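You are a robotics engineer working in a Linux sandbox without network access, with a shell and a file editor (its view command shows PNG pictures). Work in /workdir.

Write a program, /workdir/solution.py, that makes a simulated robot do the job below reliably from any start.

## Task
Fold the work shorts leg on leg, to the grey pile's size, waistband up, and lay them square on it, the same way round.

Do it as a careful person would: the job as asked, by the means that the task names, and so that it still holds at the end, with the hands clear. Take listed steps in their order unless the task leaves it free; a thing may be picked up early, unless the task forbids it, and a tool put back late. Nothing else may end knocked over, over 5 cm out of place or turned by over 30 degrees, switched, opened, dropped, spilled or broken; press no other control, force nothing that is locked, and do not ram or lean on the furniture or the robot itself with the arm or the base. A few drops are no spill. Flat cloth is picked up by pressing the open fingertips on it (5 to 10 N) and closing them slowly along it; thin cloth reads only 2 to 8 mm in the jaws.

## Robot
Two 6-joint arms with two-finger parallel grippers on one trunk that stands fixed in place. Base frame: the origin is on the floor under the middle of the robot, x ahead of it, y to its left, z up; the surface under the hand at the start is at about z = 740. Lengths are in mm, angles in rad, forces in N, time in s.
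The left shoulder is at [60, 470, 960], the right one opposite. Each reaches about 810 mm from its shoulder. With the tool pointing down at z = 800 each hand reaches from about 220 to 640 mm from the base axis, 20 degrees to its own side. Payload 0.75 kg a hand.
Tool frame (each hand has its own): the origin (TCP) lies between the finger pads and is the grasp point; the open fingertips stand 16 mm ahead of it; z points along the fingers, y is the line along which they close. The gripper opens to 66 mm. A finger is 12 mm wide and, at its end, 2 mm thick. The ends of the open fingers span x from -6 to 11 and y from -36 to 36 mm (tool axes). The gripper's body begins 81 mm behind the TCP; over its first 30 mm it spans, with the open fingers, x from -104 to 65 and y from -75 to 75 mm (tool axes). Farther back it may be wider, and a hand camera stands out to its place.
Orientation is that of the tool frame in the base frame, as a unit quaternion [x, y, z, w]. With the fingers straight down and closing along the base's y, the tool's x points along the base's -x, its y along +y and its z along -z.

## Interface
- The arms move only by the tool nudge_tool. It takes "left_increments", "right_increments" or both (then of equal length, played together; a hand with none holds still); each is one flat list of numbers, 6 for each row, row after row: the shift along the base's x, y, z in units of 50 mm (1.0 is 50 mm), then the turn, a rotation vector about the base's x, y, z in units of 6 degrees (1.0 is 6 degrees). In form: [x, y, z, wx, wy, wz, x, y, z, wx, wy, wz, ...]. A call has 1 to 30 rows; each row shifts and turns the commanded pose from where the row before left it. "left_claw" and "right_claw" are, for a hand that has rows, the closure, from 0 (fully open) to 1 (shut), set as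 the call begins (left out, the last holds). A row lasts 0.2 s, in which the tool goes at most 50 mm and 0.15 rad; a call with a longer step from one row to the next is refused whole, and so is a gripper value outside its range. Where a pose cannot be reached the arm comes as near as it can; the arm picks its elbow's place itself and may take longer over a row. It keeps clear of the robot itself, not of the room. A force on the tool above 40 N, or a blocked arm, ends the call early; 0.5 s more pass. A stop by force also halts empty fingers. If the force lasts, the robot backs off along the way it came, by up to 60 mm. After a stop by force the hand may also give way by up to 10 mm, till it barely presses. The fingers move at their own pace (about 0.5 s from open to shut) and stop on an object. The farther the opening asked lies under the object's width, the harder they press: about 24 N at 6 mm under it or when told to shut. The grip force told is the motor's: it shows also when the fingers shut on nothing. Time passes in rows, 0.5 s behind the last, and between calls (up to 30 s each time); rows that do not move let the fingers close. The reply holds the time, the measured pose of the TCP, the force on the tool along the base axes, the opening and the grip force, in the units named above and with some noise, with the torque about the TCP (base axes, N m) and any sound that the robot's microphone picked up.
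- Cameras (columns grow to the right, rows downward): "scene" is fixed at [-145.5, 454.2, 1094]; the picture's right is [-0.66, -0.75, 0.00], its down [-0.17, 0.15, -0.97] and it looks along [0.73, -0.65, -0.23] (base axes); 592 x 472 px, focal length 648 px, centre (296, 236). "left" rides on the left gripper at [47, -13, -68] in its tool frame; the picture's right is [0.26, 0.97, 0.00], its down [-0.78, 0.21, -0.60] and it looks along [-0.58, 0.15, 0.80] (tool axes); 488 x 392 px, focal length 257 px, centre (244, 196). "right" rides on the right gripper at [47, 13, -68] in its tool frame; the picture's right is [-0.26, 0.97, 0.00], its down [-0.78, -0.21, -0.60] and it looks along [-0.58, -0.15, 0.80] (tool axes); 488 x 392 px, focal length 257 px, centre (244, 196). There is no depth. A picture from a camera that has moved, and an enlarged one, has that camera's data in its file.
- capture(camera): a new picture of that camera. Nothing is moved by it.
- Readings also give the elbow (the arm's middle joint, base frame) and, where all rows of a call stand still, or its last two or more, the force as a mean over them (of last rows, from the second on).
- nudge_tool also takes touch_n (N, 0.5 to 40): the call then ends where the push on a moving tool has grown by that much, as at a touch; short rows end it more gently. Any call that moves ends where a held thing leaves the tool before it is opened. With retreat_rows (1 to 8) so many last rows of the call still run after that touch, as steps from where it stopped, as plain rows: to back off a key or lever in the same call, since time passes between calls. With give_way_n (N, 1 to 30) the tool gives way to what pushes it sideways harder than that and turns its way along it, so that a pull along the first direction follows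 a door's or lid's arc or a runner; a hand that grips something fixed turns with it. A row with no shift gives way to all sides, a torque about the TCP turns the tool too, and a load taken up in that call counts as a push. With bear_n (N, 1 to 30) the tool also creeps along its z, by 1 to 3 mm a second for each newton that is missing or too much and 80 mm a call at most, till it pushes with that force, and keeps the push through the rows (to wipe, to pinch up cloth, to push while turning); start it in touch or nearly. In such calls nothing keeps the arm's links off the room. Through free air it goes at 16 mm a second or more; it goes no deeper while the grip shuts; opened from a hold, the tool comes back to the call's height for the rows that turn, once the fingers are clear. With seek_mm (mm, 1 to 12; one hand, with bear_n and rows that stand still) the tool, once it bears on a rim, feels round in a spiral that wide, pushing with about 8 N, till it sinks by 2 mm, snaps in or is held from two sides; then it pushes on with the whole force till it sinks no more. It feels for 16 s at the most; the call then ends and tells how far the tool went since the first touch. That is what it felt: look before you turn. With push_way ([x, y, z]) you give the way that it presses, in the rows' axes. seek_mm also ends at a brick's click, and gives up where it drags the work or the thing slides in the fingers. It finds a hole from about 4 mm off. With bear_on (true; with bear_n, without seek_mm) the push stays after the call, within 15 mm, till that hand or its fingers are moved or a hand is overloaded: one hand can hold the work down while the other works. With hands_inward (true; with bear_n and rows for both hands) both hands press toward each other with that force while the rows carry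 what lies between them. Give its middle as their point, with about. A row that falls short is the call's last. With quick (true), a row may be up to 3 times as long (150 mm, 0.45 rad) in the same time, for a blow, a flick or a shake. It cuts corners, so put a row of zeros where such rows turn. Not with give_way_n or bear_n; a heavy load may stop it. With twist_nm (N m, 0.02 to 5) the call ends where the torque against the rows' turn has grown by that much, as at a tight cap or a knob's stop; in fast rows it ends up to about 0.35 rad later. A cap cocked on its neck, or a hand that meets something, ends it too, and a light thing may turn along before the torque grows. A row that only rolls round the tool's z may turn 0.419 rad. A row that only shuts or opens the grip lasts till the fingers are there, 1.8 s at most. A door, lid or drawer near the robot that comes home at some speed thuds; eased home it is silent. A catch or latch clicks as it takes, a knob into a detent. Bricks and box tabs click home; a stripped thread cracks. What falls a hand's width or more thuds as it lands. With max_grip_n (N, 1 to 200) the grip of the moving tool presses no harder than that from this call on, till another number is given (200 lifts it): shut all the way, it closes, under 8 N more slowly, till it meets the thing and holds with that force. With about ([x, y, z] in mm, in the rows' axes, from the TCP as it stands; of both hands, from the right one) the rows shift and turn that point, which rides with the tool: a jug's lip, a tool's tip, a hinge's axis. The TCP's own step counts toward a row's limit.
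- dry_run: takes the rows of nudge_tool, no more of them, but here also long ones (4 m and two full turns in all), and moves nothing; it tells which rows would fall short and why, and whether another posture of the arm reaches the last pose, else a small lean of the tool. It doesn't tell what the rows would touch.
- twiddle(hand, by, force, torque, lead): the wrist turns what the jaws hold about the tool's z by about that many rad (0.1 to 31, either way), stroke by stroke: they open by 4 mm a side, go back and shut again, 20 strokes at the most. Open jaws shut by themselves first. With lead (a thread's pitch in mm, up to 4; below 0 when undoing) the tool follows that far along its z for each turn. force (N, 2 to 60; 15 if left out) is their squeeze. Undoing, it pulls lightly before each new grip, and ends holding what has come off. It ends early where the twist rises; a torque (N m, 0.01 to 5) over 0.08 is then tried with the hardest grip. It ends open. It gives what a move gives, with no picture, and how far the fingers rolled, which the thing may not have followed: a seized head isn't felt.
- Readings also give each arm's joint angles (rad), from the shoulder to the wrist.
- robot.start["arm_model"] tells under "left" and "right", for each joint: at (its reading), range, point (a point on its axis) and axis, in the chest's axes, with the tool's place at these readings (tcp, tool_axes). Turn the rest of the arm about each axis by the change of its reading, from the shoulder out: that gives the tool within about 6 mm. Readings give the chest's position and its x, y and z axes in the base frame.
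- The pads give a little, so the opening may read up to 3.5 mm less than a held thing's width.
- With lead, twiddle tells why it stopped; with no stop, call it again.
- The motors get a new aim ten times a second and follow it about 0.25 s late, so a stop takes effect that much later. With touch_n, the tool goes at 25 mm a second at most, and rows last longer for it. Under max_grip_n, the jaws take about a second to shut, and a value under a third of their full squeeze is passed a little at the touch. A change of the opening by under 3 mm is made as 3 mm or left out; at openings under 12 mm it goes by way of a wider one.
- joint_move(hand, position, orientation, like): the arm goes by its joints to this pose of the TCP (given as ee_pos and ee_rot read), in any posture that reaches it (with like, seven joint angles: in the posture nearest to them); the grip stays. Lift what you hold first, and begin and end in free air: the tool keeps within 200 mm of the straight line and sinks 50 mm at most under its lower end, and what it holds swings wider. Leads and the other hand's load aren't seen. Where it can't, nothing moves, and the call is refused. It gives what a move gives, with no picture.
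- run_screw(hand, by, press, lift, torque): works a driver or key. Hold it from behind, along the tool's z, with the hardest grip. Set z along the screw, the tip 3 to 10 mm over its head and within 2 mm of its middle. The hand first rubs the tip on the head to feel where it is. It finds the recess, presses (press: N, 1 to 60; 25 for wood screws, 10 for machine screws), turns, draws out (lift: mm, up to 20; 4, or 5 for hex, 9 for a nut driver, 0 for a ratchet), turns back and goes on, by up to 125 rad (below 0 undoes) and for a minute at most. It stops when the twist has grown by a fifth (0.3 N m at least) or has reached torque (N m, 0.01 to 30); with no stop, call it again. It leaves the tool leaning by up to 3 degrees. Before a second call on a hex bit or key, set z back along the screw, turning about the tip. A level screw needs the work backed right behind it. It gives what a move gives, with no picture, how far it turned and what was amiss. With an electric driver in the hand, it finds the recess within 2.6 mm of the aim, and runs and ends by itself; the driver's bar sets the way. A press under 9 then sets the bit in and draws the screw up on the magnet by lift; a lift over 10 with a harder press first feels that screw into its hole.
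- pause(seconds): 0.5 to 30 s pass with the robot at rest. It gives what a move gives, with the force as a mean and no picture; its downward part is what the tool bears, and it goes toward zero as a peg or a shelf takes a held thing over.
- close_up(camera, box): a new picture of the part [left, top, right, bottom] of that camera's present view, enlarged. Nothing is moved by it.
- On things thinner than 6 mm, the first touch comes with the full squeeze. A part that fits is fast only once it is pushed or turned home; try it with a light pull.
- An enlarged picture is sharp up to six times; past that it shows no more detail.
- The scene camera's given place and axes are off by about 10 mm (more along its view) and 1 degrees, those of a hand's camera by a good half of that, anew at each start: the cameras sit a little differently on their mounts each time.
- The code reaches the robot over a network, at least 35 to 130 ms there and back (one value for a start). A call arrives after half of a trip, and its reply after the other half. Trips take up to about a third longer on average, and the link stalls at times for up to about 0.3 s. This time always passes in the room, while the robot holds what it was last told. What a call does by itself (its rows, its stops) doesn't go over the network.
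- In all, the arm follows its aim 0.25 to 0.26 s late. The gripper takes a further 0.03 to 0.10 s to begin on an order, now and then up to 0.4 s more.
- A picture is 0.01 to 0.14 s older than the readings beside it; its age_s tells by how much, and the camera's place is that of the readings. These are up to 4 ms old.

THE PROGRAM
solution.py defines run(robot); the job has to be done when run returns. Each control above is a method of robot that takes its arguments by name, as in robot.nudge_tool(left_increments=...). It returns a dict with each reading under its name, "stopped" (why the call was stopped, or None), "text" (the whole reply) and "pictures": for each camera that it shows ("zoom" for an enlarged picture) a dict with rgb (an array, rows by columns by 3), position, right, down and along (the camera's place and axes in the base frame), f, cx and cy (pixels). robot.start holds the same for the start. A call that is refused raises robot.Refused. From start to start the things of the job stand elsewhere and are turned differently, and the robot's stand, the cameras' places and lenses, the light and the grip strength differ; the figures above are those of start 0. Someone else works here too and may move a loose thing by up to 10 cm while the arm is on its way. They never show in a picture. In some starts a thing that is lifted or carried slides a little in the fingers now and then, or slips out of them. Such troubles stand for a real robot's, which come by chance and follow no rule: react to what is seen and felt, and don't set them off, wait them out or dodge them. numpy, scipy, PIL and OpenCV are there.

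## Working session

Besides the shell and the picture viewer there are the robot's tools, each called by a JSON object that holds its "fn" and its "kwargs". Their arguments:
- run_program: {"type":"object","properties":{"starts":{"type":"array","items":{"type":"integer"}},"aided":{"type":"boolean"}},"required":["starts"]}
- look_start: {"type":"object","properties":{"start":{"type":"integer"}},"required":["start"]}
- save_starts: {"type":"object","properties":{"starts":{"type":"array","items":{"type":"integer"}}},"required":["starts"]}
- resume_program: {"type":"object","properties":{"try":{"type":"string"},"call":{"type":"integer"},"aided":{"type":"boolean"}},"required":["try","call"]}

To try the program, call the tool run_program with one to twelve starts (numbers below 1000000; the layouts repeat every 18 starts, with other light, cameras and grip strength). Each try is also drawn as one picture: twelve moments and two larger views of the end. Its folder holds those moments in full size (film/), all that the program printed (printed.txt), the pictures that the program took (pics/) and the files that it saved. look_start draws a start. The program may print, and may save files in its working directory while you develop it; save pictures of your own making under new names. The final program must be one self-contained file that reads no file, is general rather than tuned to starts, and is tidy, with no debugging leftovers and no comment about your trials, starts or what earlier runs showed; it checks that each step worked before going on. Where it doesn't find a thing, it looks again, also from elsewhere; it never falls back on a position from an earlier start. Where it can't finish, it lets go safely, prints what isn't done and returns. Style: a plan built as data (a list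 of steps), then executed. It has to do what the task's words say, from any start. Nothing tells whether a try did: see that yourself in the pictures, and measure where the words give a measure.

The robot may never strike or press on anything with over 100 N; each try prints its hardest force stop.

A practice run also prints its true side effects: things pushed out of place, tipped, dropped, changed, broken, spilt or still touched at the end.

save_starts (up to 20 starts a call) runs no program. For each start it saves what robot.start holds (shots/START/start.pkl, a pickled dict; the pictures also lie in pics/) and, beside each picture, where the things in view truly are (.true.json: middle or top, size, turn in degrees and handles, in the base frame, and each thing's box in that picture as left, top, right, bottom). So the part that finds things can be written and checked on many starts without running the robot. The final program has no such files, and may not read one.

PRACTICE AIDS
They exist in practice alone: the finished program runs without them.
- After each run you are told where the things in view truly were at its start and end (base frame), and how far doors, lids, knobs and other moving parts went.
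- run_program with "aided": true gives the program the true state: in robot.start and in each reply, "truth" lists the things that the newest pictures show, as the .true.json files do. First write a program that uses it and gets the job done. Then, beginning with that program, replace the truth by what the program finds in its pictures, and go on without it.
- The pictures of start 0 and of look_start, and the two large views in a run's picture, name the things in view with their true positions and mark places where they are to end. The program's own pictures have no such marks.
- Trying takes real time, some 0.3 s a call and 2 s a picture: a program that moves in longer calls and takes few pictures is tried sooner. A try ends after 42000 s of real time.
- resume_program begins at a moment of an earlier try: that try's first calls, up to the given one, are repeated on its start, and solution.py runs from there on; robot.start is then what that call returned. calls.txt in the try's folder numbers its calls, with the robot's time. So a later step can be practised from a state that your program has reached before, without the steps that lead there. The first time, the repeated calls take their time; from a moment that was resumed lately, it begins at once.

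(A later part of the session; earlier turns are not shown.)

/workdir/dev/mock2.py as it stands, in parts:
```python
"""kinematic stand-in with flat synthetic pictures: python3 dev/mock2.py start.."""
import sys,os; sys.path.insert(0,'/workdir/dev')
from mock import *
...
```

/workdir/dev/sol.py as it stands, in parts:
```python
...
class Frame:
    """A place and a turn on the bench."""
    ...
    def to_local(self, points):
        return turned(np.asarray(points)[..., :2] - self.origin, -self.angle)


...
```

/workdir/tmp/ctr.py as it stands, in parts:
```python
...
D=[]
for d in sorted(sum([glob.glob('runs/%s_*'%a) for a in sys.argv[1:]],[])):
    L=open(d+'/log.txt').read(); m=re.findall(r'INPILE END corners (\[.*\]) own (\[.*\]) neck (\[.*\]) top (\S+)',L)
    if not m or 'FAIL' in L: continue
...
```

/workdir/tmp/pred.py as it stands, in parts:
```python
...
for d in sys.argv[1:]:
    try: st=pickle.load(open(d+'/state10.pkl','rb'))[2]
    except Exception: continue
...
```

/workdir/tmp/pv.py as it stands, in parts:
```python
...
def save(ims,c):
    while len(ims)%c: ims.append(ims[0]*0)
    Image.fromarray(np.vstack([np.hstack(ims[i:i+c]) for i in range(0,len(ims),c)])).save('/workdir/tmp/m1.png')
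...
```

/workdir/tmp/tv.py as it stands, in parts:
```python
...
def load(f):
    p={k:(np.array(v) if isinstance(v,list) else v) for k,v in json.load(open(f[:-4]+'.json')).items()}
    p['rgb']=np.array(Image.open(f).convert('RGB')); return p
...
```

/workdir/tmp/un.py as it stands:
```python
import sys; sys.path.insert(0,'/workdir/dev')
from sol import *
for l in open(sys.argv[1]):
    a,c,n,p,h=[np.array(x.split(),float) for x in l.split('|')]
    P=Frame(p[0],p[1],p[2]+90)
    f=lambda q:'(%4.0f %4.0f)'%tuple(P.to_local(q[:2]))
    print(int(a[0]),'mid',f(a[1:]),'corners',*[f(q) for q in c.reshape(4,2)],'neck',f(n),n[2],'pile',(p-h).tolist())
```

```bash
cd /workdir; cat dev/hooks.py; ls runs | grep -E '^(056|057|072)_' | tr '\n' ' '; d=$(ls -d runs/072_* | head -1); ls $d; cut -c1-230 $d/log.txt | grep -vE '^\s+(nudge|joint|capture)|^[0-9]+ ' | head -70
```

```text
# ======== development hooks (not part of the final program)
import json, pickle, traceback
np.set_printoptions(precision=1, suppress=True, linewidth=200)
def log(*a):
    with open('log.txt','a') as f: print(*a,file=f)
Frame.__repr__=lambda s:'(%.0f,%.0f,%.1f)'%(*s.origin,s.angle)
LAYOUT={0:(378.1,176.9),1:(335.6,108.5),2:(335.4,109.5),3:(318.1,154.3),4:(423.7,249.8),5:(311.9,165.7),6:(387.7,316.0),7:(332.1,120.1),8:(330.4,123.2),9:(335.5,109.3),10:(326.3,134.6),11:(367.8,198.1),12:(328.8,127.9),13:(328.6,128.8),14:(327.8,129.8),15:(323.9,140.3),16:(273.6,91.3),17:(434.5,233.2)}
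ZS={1:1007.5,2:1044.9,9:1016.3,12:1046.6,13:992.1,14:1009.7}
VARIANTS={}; STOP=None; RESUME=None; CUR={}
def level(A,h,r):
    y=A.pose(h)[1].apply([0,1,0]); ax=np.cross(y,[0,0,1])
    return 'roll=%.1f M=%.2f'%(np.degrees(y[2]),np.dot(r[h+'_moment'],ax))
class Spy:
    def __init__(s,r): s.r=r; s.start=r.start; s.Refused=r.Refused; s.n=0; s.truth={}
    def call(s,name,**a):
        s.n+=1; r=getattr(s.r,name)(**a)
        for t in r.get('truth') or []: s.truth[t['name']+('L' if t['name']=='folded shorts' and t['centre'][2]<755 else '')]=t
        if name=='capture':
            with open('caps.jsonl','a') as f: f.write(json.dumps({'n':s.n,'cam':a['camera'],'step':CUR.get('step'),'errors':CUR['job'].arms.errors,**{k:v for k,v in {**CUR['job'].arms.reply,**r}.items() if k not in('pictures','text')}},default=lambda o:np.array(o).tolist())+'\n')
        if name in('nudge_tool','joint_move'):
            A=CUR['job'].arms; old=A.reply; A.reply=r; hs=[h for h in HANDS if h+'_increments' in a or a.get('hand')==h]
            tag=','.join('%s=%s'%(k,v) for k,v in a.items() if k in('bear_n','max_grip_n',hs[0]+'_claw'))
            log('#%d t=%.0f %s %s'%(s.n,r['time'],name[0],tag),*['%s %s F=%s w=%s g=%s'%(h[0],A.tip(h),np.array(r[h+'_wrist_force']).round(),r[h+'_width'],r[h+'_gripper_force']) for h in hs],*([level(A,h,r) for h in hs] if 'bear_n' in a or CUR.get('lv') else []),r['stopped'] or '',*['SHORT '+l[:200] for l in r['text'].split('\n') if 'out of reach' in l]); A.reply=old
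        return r
    def __getattr__(s,name): return lambda **a:s.call(name,**a)
def tell(tag=''):
    T=CUR['spy'].truth; t=T.get('work shorts')
    if t and tag!='low': log('   TRUTH',tag,np.array(t['own_corners']).astype(int).tolist(),'neck',t['neck'],'top',t['top_z'],'open',t['lies_open'],'piles',[(*T[k]['centre'][:2],T[k]['yaw']+90) for k in('folded shorts','folded shortsL') if k in T])
    if t and 'folded shorts' in T and tag in('END','the shorts') and CUR['step'] not in('lay_leg_on_leg',):
        F=Frame(*T['folded shorts']['centre'][:2],T['folded shorts']['yaw']+90); f=lambda p:np.rint(F.to_local(np.array(p))).astype(int).tolist()
        log('   INPILE',tag,'corners',f(t['corners']),'own',f(t['own_corners']),'neck',f(t['neck']),'top',t['top_z'])
def spy_on(cls,name,show):
    f=getattr(cls,name)
    def g(*a,**k):
        r=f(*a,**k); show(r,*a,**k); return r
    setattr(cls,name,g)
spy_on(Arms,'locate',lambda r,s,h,sh,g,**k:(log('   LOCATED',sh.colour,r[0],'guess',g),tell()))
spy_on(Shape,'fit',lambda r,s,p,*a:CUR.get('step')!='survey' and log('   fit',s.colour,len(p),r[0],round(r[1],2)))
spy_on(Arms,'settle',lambda r,s,st,*a:log('   settled',*['%s want %s err %s %s'%(h[0],p[0],s.tip(h)-p[0],np.degrees((s.pose(h)[1]*p[1].inv()).as_rotvec())) for h,p in st.items()]))
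spy_on(Job,'find_waistband',lambda r,s:(log('   NECK',r),tell()))
def held(r,s,*a):
    s.arms.robot.capture(camera='scene'); tell(a[1])
    if CUR['step']=='lay_on_pile': s.arms.snap(LEFT)
    if CUR['step']=='lay_leg_on_leg': probe(s,'hang')
def probe(job,tag):
    A=job.arms; A.snap(LEFT); t=CUR['spy'].truth.get('work shorts'); l,r=A.tip(LEFT),A.tip(RIGHT); a=bearing(l-r)
    f=lambda p,o:[int(x) for x in (*turned((np.array(p)-o)[:2],-a),p[2]-o[2])]
    if t: log('   PROBE %-8s'%tag,'waist',*[f(p,l) for p in t['own_corners'][2:]],'neck',f(t['neck'],l),'hem',*[f(p,r) for p in t['own_corners'][:2]],'span',int(np.linalg.norm(l-r)),'w',A.width(LEFT),A.width(RIGHT))
def halved(r,s):
    t=CUR['spy'].truth.get('work shorts')
    if t: log('   HALVED',s.shorts,np.rint(s.shorts.to_local(np.array(t['own_corners']))).astype(int).tolist(),'neck',s.shorts.to_local(t['neck']).round(),'top',t['top_z'])
spy_on(Job,'lay_leg_on_leg',halved); spy_on(Job,'make_room',halved)
spy_on(Job,'check_hold',held)
spy_on(Job,'parking_place',lambda r,s:log('   PLACE',r,round(level_distance(r.at(215,-243),SHOULDER[RIGHT]))))
spy_on(Job,'pinch_fold_line',lambda r,s:log('   GRIPS',s.grips,s.skews))
spy_on(Arms,'lower',lambda r,s,st,*a,**k:log('   lowered',r))
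spy_on(Arms,'unpinch',lambda r,s,*a:log('   UNPINCH'))
spy_on(Arms,'pick_up',lambda r,s,*a:log('   PICKED',[s.width(h) for h in a[0]]))
_ep=edge_place
def edge_place(*a):
    r=_ep(*a); log('   EDGE',a[2:],r); return r
_ed=Arms.edges
def _edges(s,h,sh): CUR['edges']=_ed(s,h,sh); return CUR['edges']
Arms.edges=_edges
def seen(r,s,h,sh,f):
    p,n=CUR['edges']; c=np.linalg.norm(p-s.tip(h)[:2],axis=1)<250
    log('   SIGHT',CUR['step'],r,c.sum(),*([round(sh.match(f,p[c],n[c],g)[1].mean(),2) for g in (22,12)] if c.any() else []))
spy_on(Arms,'still_there',seen)
_lo=Arms.locate
def _locate(s,*a,**k): CUR['loc']=_lo(s,*a,**k); return CUR['loc']
Arms.locate=_locate
spy_on(Job,'inspect_stack',lambda r,s:log('   SEAT',s.seat,'extent',np.percentile(s.pile.to_local(CUR['loc'][1][0]),[1,99],axis=0).round().tolist(),'overhang',np.percentile((abs(s.pile.to_local(CUR['loc'][1][0]))-PILE_HALF_SIZE).max(1),97).round()))
spy_on(Job,'lay_on_pile',lambda r,s:(s.arms.robot.capture(camera='scene'),tell('END')))
spy_on(Job,'push',lambda r,s,fr,of:log('   PUSH',fr[0],fr[-1],of.round()))
spy_on(Job,'survey',lambda r,s:log('   CAL',s.shorts,s.arms.errors,s.arms.tints))
spy_on(Job,'find_pile',lambda r,s:log('   BERTH',s.pile,s.berth))
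def run(robot):
    spy=Spy(robot); job=Job(spy); CUR.update(spy=spy,job=job); first=0
    p=robot.start['left_ee_pos']; k=min(LAYOUT,key=lambda i:abs(np.array(LAYOUT[i])-p[:2]).sum()+abs(ZS.get(i,p[2])-p[2]))
    if RESUME:
        import base64; first,k,st,(job.arms.errors,job.arms.tints)=pickle.loads(base64.b64decode(RESUME))
        job.__dict__.update({a:Frame(*b[1:]) if isinstance(b,tuple) and b[0]=='F' else b for a,b in st.items()})
        if first>11: job.top=FOLDED_SHORTS
        job.skews=job.skews or {}; job.grips=job.grips or {}
    globals().update(VARIANTS.get(k,{})); log('START',k,VARIANTS.get(k))
    for i,(name,step) in list(enumerate(PLAN))[first:]:
        CUR['step']=step.__name__; log('STEP',i,step.__name__,'after call',spy.n)
        pickle.dump((i,k,{a:('F',*b.origin,b.angle) if isinstance(b,Frame) else b for a,b in job.__dict__.items() if a not in('arms','top')},(job.arms.errors,job.arms.tints)),open('state%d.pkl'%i,'wb'))
        try: getattr(job,step.__name__)()
        except (Unfinished,robot.Refused) as e: log('FAIL',e); print('FAIL',name,e); break
        except Exception: log('CRASH',traceback.format_exc()); print('CRASH',name); break
        if step.__name__==STOP:
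            if STOP=='lay_on_pile':
                A=job.arms; A.robot.capture(camera='scene')
                for pts in ([(139,-160),(-139,-160),(0,-190),(60,-160),(139,0),(-139,0)],[(139,160),(-139,160),(0,190),(139,0),(-139,0),(139,-40)]): A.aim(LEFT,job.pile.to_base(pts)); A.snap(LEFT)
                tell('END')
            return
    CUR['step']='withdraw'; job.withdraw(); spy.capture(camera='scene'); tell('END'); log('HOME',job.home,job.pile)
056_start216 056_start217 056_start219 056_start220 056_start221 056_start222 056_start223 056_start224 056_start228 056_start229 056_start232 056_start233 057_start234 057_start235 057_start236 057_start237 057_start238 057_start239 057_start240 057_start241 057_start242 057_start243 057_start244 057_start245 072_start246 072_start247 072_start248 072_start249 072_start250 072_start251 072_start252 072_start254 072_start257 072_start258 072_start292 072_start310 calls.txt
caps.jsonl
film.png
log.txt
printed.txt
solution.py
state0.pkl
state1.pkl
state10.pkl
state11.pkl
state12.pkl
state2.pkl
state3.pkl
state4.pkl
state5.pkl
state6.pkl
state7.pkl
state8.pkl
state9.pkl
START 1 {'BIAS': 5.0}
STEP 0 survey after call 0
#1 t=2 j  l [329.7 470.  995.5] F=[ 3. -0.  2.] w=66.1 g=0.1 
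#2 t=5 j  r [ 413.7  -44.4 1047.5] F=[-2. -2. -0.] w=66.1 g=0.1 
#4 t=7 j  r [ 375.  -220.4  953.4] F=[1. 3. 0.] w=66.1 g=0.2 
#6 t=10 j  r [ 438.5 -121.3  915.7] F=[-4. -1.  1.] w=66.1 g=0.0 
#8 t=11 j  r [288.6 -46.6 936.5] F=[-2. -4. -1.] w=66.1 g=0.1 
#10 t=14 j  r [ 426.2 -122.6 1045.7] F=[-3. -6. -3.] w=66.1 g=0.0 
#12 t=16 j  r [ 330.1 -400.2  994.9] F=[3. 1. 1.] w=66.1 g=0.0 
#13 t=18 j  l [ 408.2  240.7 1046.1] F=[-2.  1. -2.] w=66.1 g=0.1 
#15 t=20 j  l [365.1 162.7 948.5] F=[-2.  4. -1.] w=66.1 g=0.0 
#17 t=22 j  l [289.8 112.9 931.4] F=[ 3. -3.  0.] w=66.1 g=0.0 
#19 t=24 j  l [440.7 133.8 920.6] F=[ 0. -1.  0.] w=66.1 g=0.1 
#21 t=28 j  l [ 414.9   69.8 1011.2] F=[ 3. -4.  0.] w=66.1 g=0.0 
   CAL (184,-50,-0.4) {'left': array([-2.2,  0.9, -1.4,  5.1, -0.9, -0.7,  0.2, -0.2, -0. , -6.6, -0.2,  5.3, -0.9]), 'right': array([ 0.4, -0. , -0.4, -0.8,  1.2, -1. ,  0. , -0. ,  0. ,  9.6, -7.7, -6.7,  0.1])} {'right': array(
STEP 1 find_pile after call 22
#23 t=32 j  l [ 271.8  559.9 1053.4] F=[2. 0. 1.] w=66.1 g=0.1 
   fit grey 648 (375,437,-4.7) 0.8
#25 t=34 j  l [ 369.   450.3 1038.3] F=[-4.  1. -1.] w=66.1 g=0.0 
   fit grey 1335 (376,437,-4.4) 0.99
   LOCATED grey (376,437,-4.4) guess (397,439,0.0)
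   TRUTH  [[185, -367, 746], [185, 267, 746], [665, 148, 747], [664, -245, 750]] neck [665.0, -50.0, 743.0] top 757.0 open 1.0 piles [(374.0, 437.0, -3.0), (368.0, 443.0, -6.0)]
   BERTH (376,437,-4.4) (389,134,8.0)
STEP 2 close_legs after call 26
#27 t=36 j  l [227.5  41.  845.2] F=[-2.  4.  1.] w=66.1 g=0.0 
   SIGHT close_legs True 531 0.45 0.45
#29 t=37 n left_claw=0.0 l [229.9  30.7 794.1] F=[ 1. -1.  2.] w=66.1 g=0.1 
#30 t=38 n  l [228.2  35.4 755.6] F=[-1.  0.  2.] w=66.1 g=0.0 
   settled l want [229.4  34.7 756. ] err [-1.2  0.7 -0.4] [-0.1  0.2 -0.4]
   lowered True
#31 t=40 n bear_n=7 l [228.2  34.6 744. ] F=[-2.  4. 11.] w=66.1 g=0.1 roll=-0.3 M=0.13 
#32 t=43 n bear_n=7 l [234.6 -33.9 744.3] F=[-2.  7.  8.] w=65.9 g=0.1 roll=-0.0 M=-0.13 
#33 t=45 n  l [233.8 -29.6 843.4] F=[-0. -1. -2.] w=66.1 g=0.0 
   CYC slid left 85 -71 -68
STEP 3 pinch_hem after call 33
#34 t=48 j  l [334.9 235.4 975.7] F=[ 1. -3.  1.] w=66.1 g=0.1 
   EDGE (1, 1, (15, 115), 260) 242.41044119643277
   CYC left edge 242.4 w 66.1 [[3, -318], [-35, 235]]
#36 t=49 j  r [223.8 -83.7 845.8] F=[-3. -2.  1.] w=66.1 g=0.0 
#37 t=50 n right_claw=0.0 r [228.6 -76.7 794.2] F=[-1.  0.  2.] w=66.1 g=0.1 
#38 t=51 n  r [226.7 -78.3 757.8] F=[0. 1. 2.] w=66.1 g=0.0 
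   settled r want [226.6 -79.5 756. ] err [0.1 1.2 1.8] [ 0.4 -0.1 -0.3]
   lowered True
#39 t=54 n bear_n=18 r [227.2 -77.6 744.3] F=[-2. -6. 19.] w=66.1 g=0.1 roll=0.3 M=-0.59 
#40 t=56 n bear_n=18 r [227.6 -76.9 743.9] F=[-2. -5. 17.] w=65.7 g=0.1 roll=-0.6 M=0.21 
#41 t=60 n right_claw=1,bear_n=18,max_grip_n=19 r [228.9 -73.7 744.1] F=[-2. -3. 19.] w=3.8 g=18.2 roll=-0.2 M=-0.07 
#42 t=61 n right_claw=1,max_grip_n=18 r [228.9 -73.7 744.1] F=[-2. -3. 19.] w=3.8 g=17.7 
#43 t=62 n right_claw=1,max_grip_n=200 r [228.9 -73.6 744. ] F=[-0. -3. 19.] w=3.4 g=29.0 
#44 t=63 n  r [224.9 -83.  766.9] F=[ 2.  3. -3.] w=3.4 g=29.3 
#45 t=64 n  r [227.5 -77.4 785.7] F=[ 0.  1. -3.] w=3.4 g=29.4 
#46 t=65 n right_claw=1,max_grip_n=18 r [227.9 -77.1 787. ] F=[ 1.  2. -3.] w=3.8 g=17.8 
#47 t=66 n right_claw=1,max_grip_n=200 r [228.1 -76.8 787.3] F=[ 0.  1. -2.] w=3.4 g=29.5 
   PICKED [3.4]
#48 t=69 j  l [227.2 120.5 845.9] F=[-2.  3.  1.] w=66.1 g=0.0 
#49 t=70 n left_claw=0.0 l [231.9 110.6 794.4] F=[ 0. -0.  2.] w=66.1 g=0.1 
#50 t=71 n  l [228.9 114.  755.8] F=[ 0. -1.  2.] w=66.1 g=0.0 
   settled l want [229.9 114.7 756. ] err [-1.  -0.7 -0.2] [-0.3  0.1  0.2]
   lowered True
#51 t=73 n bear_n=6 l [229.1 114.1 743.6] F=[ 0.  1. 12.] w=66.1 g=0.0 roll=-0.4 M=0.11 
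#52 t=75 n bear_n=6 l [228.3 136.4 743.6] F=[ 2. -8.  7.] w=65.5 g=0.0 roll=-0.6 M=0.21 
#53 t=76 n bear_n=6 l [228.7 142.  743.4] F=[ 2. -9.  8.] w=65.7 g=0.0 roll=-0.4 M=0.03 
#54 t=78 n  l [226.8 157.  850.9] F=[ 0. -0. -2.] w=66.1 g=0.1 
   CYC slid left 165 30 28
#55 t=79 n right_claw=1,max_grip_n=18 r [227.9 -74.5 790.4] F=[ 0. -1. -2.] w=3.6 g=17.4 
#56 t=80 n right_claw=1,max_grip_n=200 r [228.1 -74.8 790.2] F=[ 0.  0. -3.] w=3.4 g=29.0 
#57 t=83 j  l [336.8 236.  974.9] F=[ 2. -3. -1.] w=66.1 g=0.0 
   EDGE (1, 1, (15, 115), 260) 229.7456741360424
   CYC left edge 229.7 w 3.4 [[-13, -280], [-46, 204]]
STEP 4 lift_hem after call 58
#59 t=85 j  l [328.1 470.3 991.5] F=[ 0. -0. -2.] w=66.1 g=0.2 
```

```bash
cd /workdir; python3 tmp/ctr.py 056 072; python3 tmp/un.py tmp/un093.txt; ls tmp/un*.txt; for f in tmp/un0[57]*.txt; do python3 tmp/un.py $f | cut -c1-100; done; diff dev/sol_073.py dev/sol_093.py
```

```text
216 (-134 -123) (-135  164) (  25 -151) ( 102  -99) ( 129  161) ( 144   -2) 810.0
217 (-135 -130) (-129  153) (  34 -159) (  89 -119) ( 136  133) ( 130  -37) 811.0
219 (-138 -114) (-128  144) (  55 -154) (  70 -132) ( 141  144) ( 143  -15) 805.0
220 (-127 -139) (-127  153) (  12 -171) (  61 -134) ( 139  152) ( 141  -41) 818.0
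221 (-128 -140) (-141  143) (  34 -163) (  87 -112) ( 117  167) ( 135  -23) 807.0
222 (-147 -133) (-127  143) (  19 -160) (  71 -136) ( 143  133) ( 130  -62) 813.0
223 (-126 -124) (-125  158) (  45 -155) (  91 -131) ( 129  156) ( 128  -33) 814.0
224 (-140 -113) (-119  155) (  15 -156) (  67 -142) ( 134  139) ( 127  -54) 810.0
228 (-145 -127) (-137  149) (   7 -166) (  93 -114) ( 132  157) ( 142  -21) 812.0
229 (-132 -120) (-124  162) (  23 -150) ( 101 -109) ( 133  159) ( 132  -27) 817.0
232 (-130 -125) (-123  168) (  27 -153) (  64 -131) ( 141  160) ( 150  -25) 809.0
233 (-116 -130) (-134  157) (  54 -150) (  91 -125) ( 128  175) ( 140  -18) 813.0
246 (-125 -125) (-122  149) (  27 -154) (  92 -131) ( 128  152) ( 134  -26) 821.0
247 (-119 -119) (-109  158) (  87 -140) ( 117  -94) ( 133  157) ( 141   -5) 812.0
248 (-146 -110) (-121  162) (  41 -155) (  63 -138) ( 142  143) ( 136  -33) 805.0
249 (-117 -134) (-115  153) (  55 -160) (  94 -117) ( 144  155) ( 149  -40) 805.0
250 (-126 -129) (-117  165) (  30 -149) (  69 -127) ( 143  136) ( 129  -60) 820.0
251 (-131 -135) (-102  157) (  23 -166) (  96 -150) ( 140  154) ( 143  -43) 821.0
252 (-128 -121) (-118  155) (  40 -149) (  77 -127) ( 144  132) ( 136  -61) 813.0
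254 (-113 -131) (-114  155) (  56 -157) ( 107 -120) ( 142  145) ( 145  -45) 810.0
257 (-132 -121) (-125  149) (  64 -162) (  80 -135) ( 131  159) ( 140   -8) 808.0
258 (-131 -137) (-124  148) (  41 -162) (  77 -148) ( 127  139) ( 120  -55) 817.0
292 (-128 -121) (-120  152) (  72 -143) (  96 -116) ( 147  148) ( 142  -40) 808.0
310 (-127 -120) (-124  149) (  70 -146) ( 109 -105) ( 143  151) ( 147  -28) 806.0
    foldR foldL hem0 hem1 neck waist
mu  (-130 -126) (-123  154) (  40 -155) (  86 -125) ( 136  150) ( 138  -33)
sd  (   9    8) (   9    7) (  20    7) (  16   14) (   7   11) (   8   17)
(np.float64(0.9748), 2, np.float64(-2.0), np.float64(1.0))
(np.float64(0.97475), 0, np.float64(-1.5), np.float64(1.0))
(np.float64(0.9731), 2, np.float64(-1.5), np.float64(1.0))
(np.float64(0.97275), 2, np.float64(-1.5), np.float64(0.5))
(np.float64(0.97255), 0, np.float64(-2.0), np.float64(1.0))
(np.float64(0.9722), 0, np.float64(-1.0), np.float64(0.5))
(np.float64(0.9714), 0, np.float64(-1.0), np.float64(1.0))
(np.float64(0.97125), 2, np.float64(-2.5), np.float64(1.0))
[(np.float64(0.9582), 0, np.float64(0.0), np.float64(0.0))]
(np.float64(0.965), 2, np.float64(-1.0), np.float64(0.0)) (np.float64(0.9593), -2, np.float64(0.0), np.float64(0.0))
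(np.float64(0.92565), 2, np.float64(-1.0), np.float64(-1.0)) (np.float64(0.92135), 0, np.float64(0.0), np.float64(-1.0))
(np.float64(0.8452), 4, np.float64(-1.5), np.float64(-2.0)) (np.float64(0.8303), 0, np.float64(0.0), np.float64(-2.0))
(np.float64(0.70995), 4, np.float64(-1.5), np.float64(-3.0)) (np.float64(0.6808), 0, np.float64(0.0), np.float64(-3.0))
365 mid (  -6   24) corners (  72 -150) (  98 -110) ( 138  -34) ( 139  -40) neck ( 139  154) 791.0 pile [-2.0, 4.0, 14.0]
366 mid ( -23   18) corners (  22 -163) (  63 -134) ( 105  -51) ( 126  -46) neck ( 130  147) 778.0 pile [21.0, -4.0, -1.0]
367 mid ( -11   28) corners (  58 -142) (  84 -113) ( 132  -35) ( 140  -35) neck ( 140  158) 778.0 pile [-4.0, -3.0, 15.0]
368 mid ( -24   27) corners (  34 -146) (  61 -139) ( 107  -44) ( 123  -48) neck ( 137  143) 786.0 pile [29.0, 0.0, 11.0]
369 mid (  -9   35) corners (  55 -136) (  83 -113) ( 138  -21) ( 139  -32) neck ( 142  159) 777.0 pile [3.0, 9.0, 13.0]
370 mid ( -16   28) corners (  27 -144) (  75 -128) ( 104  -39) ( 134  -37) neck ( 136  152) 777.0 pile [-1.0, 2.0, 13.0]
371 mid ( -15   23) corners (  29 -155) (  67 -122) ( 135  -27) ( 131  -45) neck ( 137  147) 799.0 pile [1.0, -10.0, 10.0]
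373 mid ( -10   27) corners (  35 -158) ( 101 -104) ( 143  -12) ( 141  -40) neck ( 139  152) 782.0 pile [17.0, -11.0, 11.0]
374 mid ( -10   27) corners (  59 -127) (  67 -110) ( 149  -45) ( 142  -52) neck ( 158  141) 791.0 pile [-3.0, 1.0, 15.0]
375 mid (  -6   29) corners (  76 -130) ( 105  -99) ( 137  -34) ( 138  -43) neck ( 140  153) 786.0 pile [11.0, -8.0, 14.0]
376 mid ( -15   37) corners (  45 -134) (  75 -105) ( 126  -41) ( 130  -37) neck ( 146  150) 775.0 pile [5.0, 9.0, 13.0]
tmp/un057.txt
tmp/un073.txt
tmp/un093.txt
234 mid (  -8   20) corners (  59 -145) ( 102 -117) ( 131  -47) ( 129  -52) neck ( 139  139) 794.0 p
235 mid ( -11   23) corners (  47 -156) ( 106 -106) ( 128  -41) ( 133  -49) neck ( 140  143) 791.0 p
236 mid ( -19   24) corners (   1 -159) (  71 -134) ( 138  -21) ( 131  -37) neck ( 128  157) 793.0 p
237 mid ( -15   26) corners (  40 -152) (  76 -135) ( 130  -38) ( 129  -35) neck ( 132  157) 781.0 p
238 mid ( -35   30) corners ( -19 -155) (  23 -140) ( 129  -13) ( 129   -9) neck ( 117  182) 778.0 p
239 mid (  -5   30) corners (  75 -149) ( 109 -110) ( 137  -17) ( 134  -29) neck ( 126  164) 797.0 p
240 mid ( -18   26) corners (  32 -153) (  84 -113) ( 125  -36) ( 129  -40) neck ( 134  154) 787.0 p
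241 mid ( -13   23) corners (  35 -162) (  86 -123) ( 135  -40) ( 131  -36) neck ( 133  152) 785.0 p
242 mid ( -17   36) corners (  36 -138) (  93 -109) ( 129  -34) ( 131  -20) neck ( 130  164) 776.0 p
243 mid (  -8   29) corners (  50 -150) (  99 -108) ( 137  -31) ( 133  -47) neck ( 142  145) 794.0 p
244 mid (  -5   29) corners (  34 -154) (  91 -113) ( 149  -24) ( 137  -45) neck ( 148  147) 802.0 p
245 mid (  -9   27) corners (  30 -162) (  82 -114) ( 151  -12) ( 139  -46) neck ( 142  148) 796.0 p
259 mid ( -10   25) corners (  38 -156) (  98 -115) ( 136  -40) ( 137  -41) neck ( 141  149) 773.0 p
260 mid ( -12   26) corners (  51 -136) (  69 -126) ( 109  -49) ( 129  -39) neck ( 139  146) 778.0 p
261 mid (  -8   24) corners (  34 -144) (  69 -124) ( 148  -39) ( 144  -45) neck ( 155  149) 790.0 p
262 mid (  -7   31) corners (  29 -148) ( 100 -107) ( 144  -31) ( 150  -26) neck ( 141  166) 777.0 p
263 mid (  -8   23) corners (  60 -144) (  87 -121) ( 139  -31) ( 133  -54) neck ( 142  136) 783.0 p
264 mid ( -11   21) corners (  48 -152) (  83 -133) ( 136  -41) ( 137  -36) neck ( 137  156) 778.0 p
265 mid (  -6   24) corners (  42 -148) (  99 -111) ( 145  -31) ( 132  -54) neck ( 148  133) 806.0 p
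266 mid ( -19   25) corners (  34 -154) (  64 -125) ( 110  -40) ( 138  -41) neck ( 136  152) 781.0 p
267 mid (  -6   21) corners (  80 -147) (  85 -125) ( 139  -29) ( 137  -49) neck ( 138  144) 795.0 p
268 mid (  -7   32) corners (  55 -143) (  86 -113) ( 146   -5) ( 138  -45) neck ( 146  147) 793.0 p
269 mid ( -21   20) corners (  -4 -149) (  55 -128) ( 137  -42) ( 141  -38) neck ( 141  151) 773.0 p
328 mid ( -20   19) corners ( -20 -169) (  60 -138) ( 125  -45) ( 134  -34) neck ( 138  151) 777.0 p
770c770
< HEM_BIAS = 5.0                  # the hem is pinched this far left of where the legs meet
---
> HEM_BIAS = 3.0                  # the hem is pinched this far left of where the legs meet
772a773,774
> FOLLOWING = 0.12                # the least share of a lift by which a caught right leg is drawn in
> NEAR_HEM = (15, 115)            # the span in which the legs' outer edges are measured
782c784
< SEAM_AT, WAIST_AT = 148.0, 134.0                        # where seam and waistband go, in the pile's frame
---
> SEAM_AT, WAIST_AT = 148.0, 131.0                        # where seam and waistband go, in the pile's frame
786c788
< LAY_PATH = [(249, 8, 33, (0, 34)), (221, 20, 33, (1, 34)), (152, 42, 37, (6, 28)), (136, 4, 16, (8, 23)),
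---
> LAY_PATH = [(249, 10, 33, (0, 34)), (221, 22, 33, (1, 34)), (152, 44, 37, (6, 28)), (136, 5, 16, (8, 23)),
788a791
> PATS = [(-85, 70), (-85, -60)]                          # where the fold is patted down, in the pile's frame
850c853,867
<         return abs(self.leg_edges(hand, (15, 115), (-SIDE[hand], -SIDE[hand] * 260))[0])
---
>         return abs(self.leg_edges(hand, NEAR_HEM, (-SIDE[hand], -SIDE[hand] * 260))[0])
> 
>     def right_leg_stays(self):
>         """Lifts the pinched hem a little farther. True if the right leg's outer edge is seen not to follow."""
>         arms, shorts = self.arms, self.shorts
> 
>         def edge():
>             return edge_place(shorts, arms.edges(LEFT, OPEN_SHORTS), 1, -1, NEAR_HEM, -250)
> 
>         with suppress(arms.robot.Refused):
>             arms.swing(LEFT, *camera_pose(LEFT, shorts.at(305, 85, 1050), shorts.at(65, -260), 95))
>         before, height = edge(), arms.tip(RIGHT)[2]
>         arms.lift([RIGHT], 50)
>         after = edge()
>         return None not in (before, after) and after - before < FOLLOWING * (arms.tip(RIGHT)[2] - height)
886c903
<             if arms.width(RIGHT) > HEM_BITE and closed - self.outer_edge(LEFT) > least:
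---
>             if arms.width(RIGHT) > HEM_BITE and closed - self.outer_edge(LEFT) > least and not self.right_leg_stays():
982c999,1001
<         self.shorts, _ = arms.locate(RIGHT, HALVED_SHORTS, Frame.through((40, -70), line.origin, angle))
---
>         self.shorts, edges = arms.locate(RIGHT, HALVED_SHORTS, Frame.through((40, -70), line.origin, angle))
>         if HALVED_SHORTS.fit(*edges, [self.shorts.angle])[1] < 0.6:
>             raise Unfinished("the legs do not lie on each other")
1137a1157
>         self.top = FOLDED_SHORTS
1139a1160,1172
>     def pat_fold(self):
>         """Pats down the pleats that the fingers leave along the fold."""
>         arms, pile = self.arms, self.pile
>         rotation = fingers_down(pile.angle)
>         arms.swing(LEFT, pile.at(*PATS[0], PILE_TOP + 120), rotation)
>         for spot in PATS:
>             over, down = ({LEFT: (pile.at(*spot, PILE_TOP + height), rotation)} for height in (65, 10))
>             arms.move([over], step=25)
>             arms.settle(over, 4)
>             arms.move([down], step=12, wait=2)
>             arms.move([over], step=20)
>         arms.lift([LEFT], 60)
> 
1144c1177
<         self.top, self.seat = FOLDED_SHORTS, Frame(*shorts.to_local(self.pile.origin), self.pile.angle - shorts.angle)
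---
>         self.seat = Frame(*shorts.to_local(self.pile.origin), self.pile.angle - shorts.angle)
1189a1223
>     ("pat the fold flat", Job.pat_fold),
```

```bash
cd /workdir; cat > tmp/pre.py <<'E'
import re,ast,glob,sys,pickle,numpy as np
sys.path.insert(0,'/workdir/dev')
from sol import *
R=[]
for d in sorted(sum([glob.glob('runs/%s_*'%a) for a in sys.argv[1:]],[])):
    try: L=open(d+'/log.txt').read(); st=pickle.load(open(d+'/state10.pkl','rb'))[2]
    except Exception: continue
    m=re.findall(r'INPILE END corners (\[.*\]) own (\[.*\]) neck (\[.*\]) top (\S+)',L)
    if not m or 'FAIL' in L or 'STEP 9' not in L: continue
    part=L[L.index('STEP 9'):L.index('STEP 10')]
    t=re.findall(r'TRUTH  (\[\[.*\]\]) neck (\[.*?\]) top.*piles (\[.*\])',part)[-1]
    own,neck,piles=[np.array(ast.literal_eval(x),float) for x in t]
    F=Frame(*st['fold'][1:]); P=Frame(*st['pile'][1:])
    h=F.to_local(own[:2]); h=h[np.argsort(h[:,1])]; n=F.to_local(neck)
    def fin(k):
        c,o,n=[np.array(ast.literal_eval(x),float) for x in m[k][:3]]
        back=c[np.argsort(c[:,0])[:2]]
        return [*o[o[:2,1].argmin()],*n,back[:,1].max()]
    pe=[*P.to_local(piles[0][:2]),piles[0][2]-P.angle]
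    row=[*h[0],*n,st['grips']['right'],*pe,*fin(0),*fin(-1)]; R.append(row)
    print(d[5:8],d[-3:],' '.join('%5.0f'%v for v in row))
R=np.array(R)
print('        ',' '.join('%5s'%v for v in 'phx phy pnx pny gR pex pey pea hx hy nx ny fl hx hy nx ny fl'.split()))
print('mu     ',' '.join('%5.0f'%v for v in R.mean(0))); print('sd     ',' '.join('%5.1f'%v for v in R.std(0)))
C=np.corrcoef(R.T)
for k,n in ((9,'hy0'),(11,'ny0'),(14,'hy1'),(16,'ny1')): print('%-7s'%n,' '.join('%5.2f'%v for v in C[k]))
np.save('tmp/pre.npy',R)
E
python3 tmp/pre.py 056 072; python3 tmp/pre.py 082 090 | tail -32
```

```text
056 216  -214  -283   258    -3  -222    -3    -7    -0    23  -154   129   159   163    25  -151   129   161   164
056 217  -212  -286   261   -10  -234     3    -7    -0    34  -163   134   133   151    34  -159   136   133   153
056 219  -194  -282   266    -3  -229     1    -2     1    53  -154   142   143   147    55  -154   141   144   144
056 220  -215  -290   264    -1  -232    -5    -2     1    11  -172   142   150   153    12  -171   139   152   153
056 221  -211  -301   262    -8  -236     1    -5     2    38  -169   119   165   144    34  -163   117   167   143
056 222  -208  -295   249   -22  -228    -1   -10    -0    16  -162   143   130   145    19  -160   143   133   143
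056 223  -215  -270   260     6  -227    -7    -2     1    45  -156   128   155   157    45  -155   129   156   158
056 224  -216  -277   258    -3  -231    -4    -4     0    12  -158   134   138   157    15  -156   134   139   155
056 228  -195  -300   266    -8  -220    -0    -1     1     8  -170   129   157   146     7  -166   132   157   149
056 229  -207  -280   256     9  -211    -4    -1     1    19  -154   134   156   161    23  -150   133   159   162
056 232  -198  -286   275     7  -230    -1    -0     2    24  -157   143   159   169    27  -153   141   160   168
056 233  -208  -295   265     1  -231    -4    -2     1    54  -150   127   175   157    54  -150   128   175   157
072 246  -203  -293   257    -4  -226     1    -2     1    27  -155   127   152   149    27  -154   128   152   149
072 247  -215  -298   255    -2  -233    -4    -0     1    86  -140   131   157   158    87  -140   133   157   158
072 248  -208  -285   268     4  -223    -4    -1     1    36  -162   142   142   162    41  -155   142   143   162
072 249  -208  -297   259    -5  -235     6    -6     0    50  -164   145   153   156    55  -160   144   155   153
072 250  -201  -279   267     2  -228    -1    -1     1    28  -149   142   136   165    30  -149   143   136   165
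072 251  -204  -288   259     5  -232    -4    -2     1    24  -165   140   151   155    23  -166   140   154   157
072 252  -221  -286   255    -9  -226    -3    -7    -0    37  -149   142   134   155    40  -149   144   132   155
072 254  -207  -292   263     3  -227    -1    -1     1    54  -157   141   144   154    56  -157   142   145   155
072 257  -217  -302   261   -10  -227     0    -5     1    64  -162   130   159   150    64  -162   131   159   149
072 258  -234  -294   243   -15  -235     1   -11    -0    39  -166   128   135   147    41  -162   127   139   148
072 292  -214  -287   261     3  -230    -5    -1     0    73  -143   146   148   152    72  -143   147   148   152
072 310  -211  -289   260     1  -232    -4    -1    -0    70  -147   142   152   148    70  -146   143   151   149
           phx   phy   pnx   pny    gR   pex   pey   pea    hx    hy    nx    ny    fl    hx    hy    nx    ny    fl
mu       -210  -289   260    -3  -228    -2    -3     1    39  -157   136   149   154    40  -155   136   150   154
sd        8.5   7.9   6.2   7.2   5.4   3.0   3.1   0.7  20.6   8.3   7.3  11.0   6.5  20.3   7.4   7.3  11.1   6.7
hy0     -0.01  0.30  0.01  0.36  0.12 -0.39  0.34 -0.02  0.60  1.00  0.19  0.05  0.34  0.62  0.97  0.27 -0.01  0.32
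ny0      0.21 -0.30  0.36  0.40  0.09 -0.19  0.43  0.49  0.22  0.05 -0.48  1.00  0.14  0.18  0.06 -0.50  0.99  0.15
hy1     -0.02  0.31  0.03  0.36  0.17 -0.35  0.31 -0.02  0.56  0.97  0.14  0.06  0.39  0.59  1.00  0.22  0.00  0.37
ny1      0.19 -0.31  0.31  0.38  0.09 -0.17  0.38  0.50  0.17 -0.01 -0.49  0.99  0.13  0.13  0.00 -0.53  1.00  0.15
082 330  -223  -281   258   -10  -219    -0   -11    -1    51  -142   128   168   162    51  -141   130   168   164
082 331  -190  -293   261     6  -235    -7    -1     1    62  -139   138   157   152    62  -139   141   155   155
082 332  -208  -277   263     9  -221    -4    -3     0    53  -132   144   161   159    55  -130   143   163   159
082 333  -206  -288   269     1  -226     0    -1     1    53  -138   139   151   162    54  -138   141   152   164
082 334  -205  -289   274    -4  -226     3    -6    -0    58  -142   142   158   154    60  -139   142   161   155
082 335  -209  -291   261    -6  -232    -3    -3     0    34  -163   136   137   151    35  -158   138   138   152
082 337  -206  -280   258     8  -229    -6    -2     1    71  -138   138   154   154    74  -136   136   156   152
082 338  -203  -285   272     7  -231    -3    -0     1    64  -114   138   168   160    67  -112   139   170   160
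082 339  -211  -301   264   -21  -226     7    -6     0    63  -143   133   149   146    65  -144   133   149   146
082 341  -207  -293   266     5  -233    -5    -1     1    54  -152   140   155   153    55  -151   140   155   154
082 346  -207  -281   264     5  -230    -5    -2    -0    48  -131   132   182   147    48  -131   132   183   147
090 347  -212  -299   262    -3  -234     0    -4     1    32  -164   126   150   145    32  -164   126   150   145
090 348  -222  -283   257    -7  -226     0   -11    -1    26  -154   130   148   153    26  -154   130   148   153
090 349  -209  -286   261     7  -239    -7    -2     1    63  -151   143   153   154    63  -151   143   153   154
090 350  -209  -290   263    -1  -229    -3    -3     0    51  -158   135   139   149    51  -158   135   139   149
090 351  -205  -288   271    -4  -222     0    -4    -0    42  -136   125   147   151    42  -136   125   147   151
090 352  -204  -290   267    -4  -221     3    -5    -0    54  -153   135   155   151    54  -153   135   155   151
090 353  -205  -280   265     4  -226    -3    -3     0    56  -144   142   148   156    56  -144   142   148   156
090 355  -206  -284   259    10  -225    -5    -0     1    52  -131   142   130   134    52  -131   142   130   134
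090 356  -196  -276   265     6  -224    -3    -1     1    32  -151   137   122   154    32  -151   137   122   154
090 358  -195  -288   274     7  -230    -1    -2     2    53  -130   138   164   160    53  -130   138   164   160
090 364  -207  -291   269     1  -230    -5    -2     0    26  -169   136   149   151    26  -169   136   149   151
           phx   phy   pnx   pny    gR   pex   pey   pea    hx    hy    nx    ny    fl    hx    hy    nx    ny    fl
mu       -207  -287   265     1  -228    -2    -3     0    50  -144   136   152   153    51  -144   137   152   153
sd        7.1   6.4   5.0   7.5   5.0   3.4   2.9   0.7  12.4  12.9   5.3  12.8   6.2  13.0  13.0   5.2  13.1   6.5
hy0      0.30  0.39  0.28  0.36  0.19 -0.08  0.26  0.19  0.60  1.00  0.23  0.46  0.23  0.61  0.99  0.24  0.47  0.22
ny0     -0.09  0.03  0.21  0.05 -0.08 -0.00 -0.10 -0.19  0.38  0.46 -0.08  1.00  0.41  0.38  0.46 -0.07  1.00  0.41
hy1      0.30  0.40  0.28  0.36  0.18 -0.09  0.26  0.18  0.60  0.99  0.26  0.46  0.26  0.61  1.00  0.26  0.48  0.24
ny1     -0.10  0.06  0.23  0.06 -0.06  0.01 -0.10 -0.19  0.39  0.47 -0.06  1.00  0.42  0.39  0.48 -0.05  1.00  0.42
```

```bash
cd /workdir; for d in runs/07[4-9]_* runs/08[01]_* runs/08[3-7]_* runs/09[12]_*; do echo == $d; grep -E 'INPILE END' $d/log.txt | sed 's/.*own/own/' | cut -c1-140; done; ls runs/093_start375/pics | tail -12; ls runs/093_start375/film; tail -30 runs/093_start375/calls.txt | cut -c1-150
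```

```text
== runs/074_start247
== runs/076_start328
== runs/077_start269
== runs/078_start269
== runs/079_start269
== runs/080_start269
== runs/081_start328
== runs/083_start328
== runs/084_start269
== runs/085_start338
== runs/086_start346
== runs/087_start346
== runs/091_start354
own [[-172, -768], [-229, -296], [265, -278], [312, -669]] neck [309, -471] top 810.0
== runs/092_start353
own [[-190, -778], [-222, -300], [270, -309], [298, -702]] neck [303, -506] top 800.0
169_right.json
169_right.png
172_right.json
172_right.png
216_left.json
216_left.png
218_left.json
218_left.png
232_left.json
232_left.png
242_left.json
242_left.png
00_0s.png
01_19s.png
02_43s.png
03_60s.png
04_81s.png
05_109s.png
06_133s.png
07_172s.png
08_203s.png
09_241s.png
10_299s.png
11_338s.png
180 287.5 s nudge_tool
181 288.7 s nudge_tool
182 290.3 s joint_move
183 290.4 s capture
184 292.0 s joint_move
185 292.1 s capture
186 294.3 s joint_move
187 295.3 s nudge_tool
188 296.3 s nudge_tool
189 298.7 s nudge_tool
190 305.1 s nudge_tool
191 306.9 s nudge_tool
192 308.3 s nudge_tool
193 309.9 s nudge_tool
194 311.5 s nudge_tool
195 313.3 s nudge_tool
196 315.3 s joint_move
197 315.4 s capture
198 317.4 s joint_move
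199 318.4 s nudge_tool
200 319.6 s nudge_tool
201 322.0 s nudge_tool
202 328.4 s nudge_tool
203 329.6 s nudge_tool
204 331.4 s nudge_tool
205 333.8 s joint_move
206 333.9 s capture
207 335.1 s nudge_tool
208 337.4 s joint_move
209 338.2 s joint_movegrep: runs/076_start328/log.txt: No such file or directory
grep: runs/077_start269/log.txt: No such file or directory
grep: runs/078_start269/log.txt: No such file or directory
grep: runs/079_start269/log.txt: No such file or directory
grep: runs/080_start269/log.txt: No such file or directory
grep: runs/081_start328/log.txt: No such file or directory
grep: runs/083_start328/log.txt: No such file or directory
grep: runs/084_start269/log.txt: No such file or directory
grep: runs/085_start338/log.txt: No such file or directory
grep: runs/086_start346/log.txt: No such file or directory
grep: runs/087_start346/log.txt: No such file or directory
```

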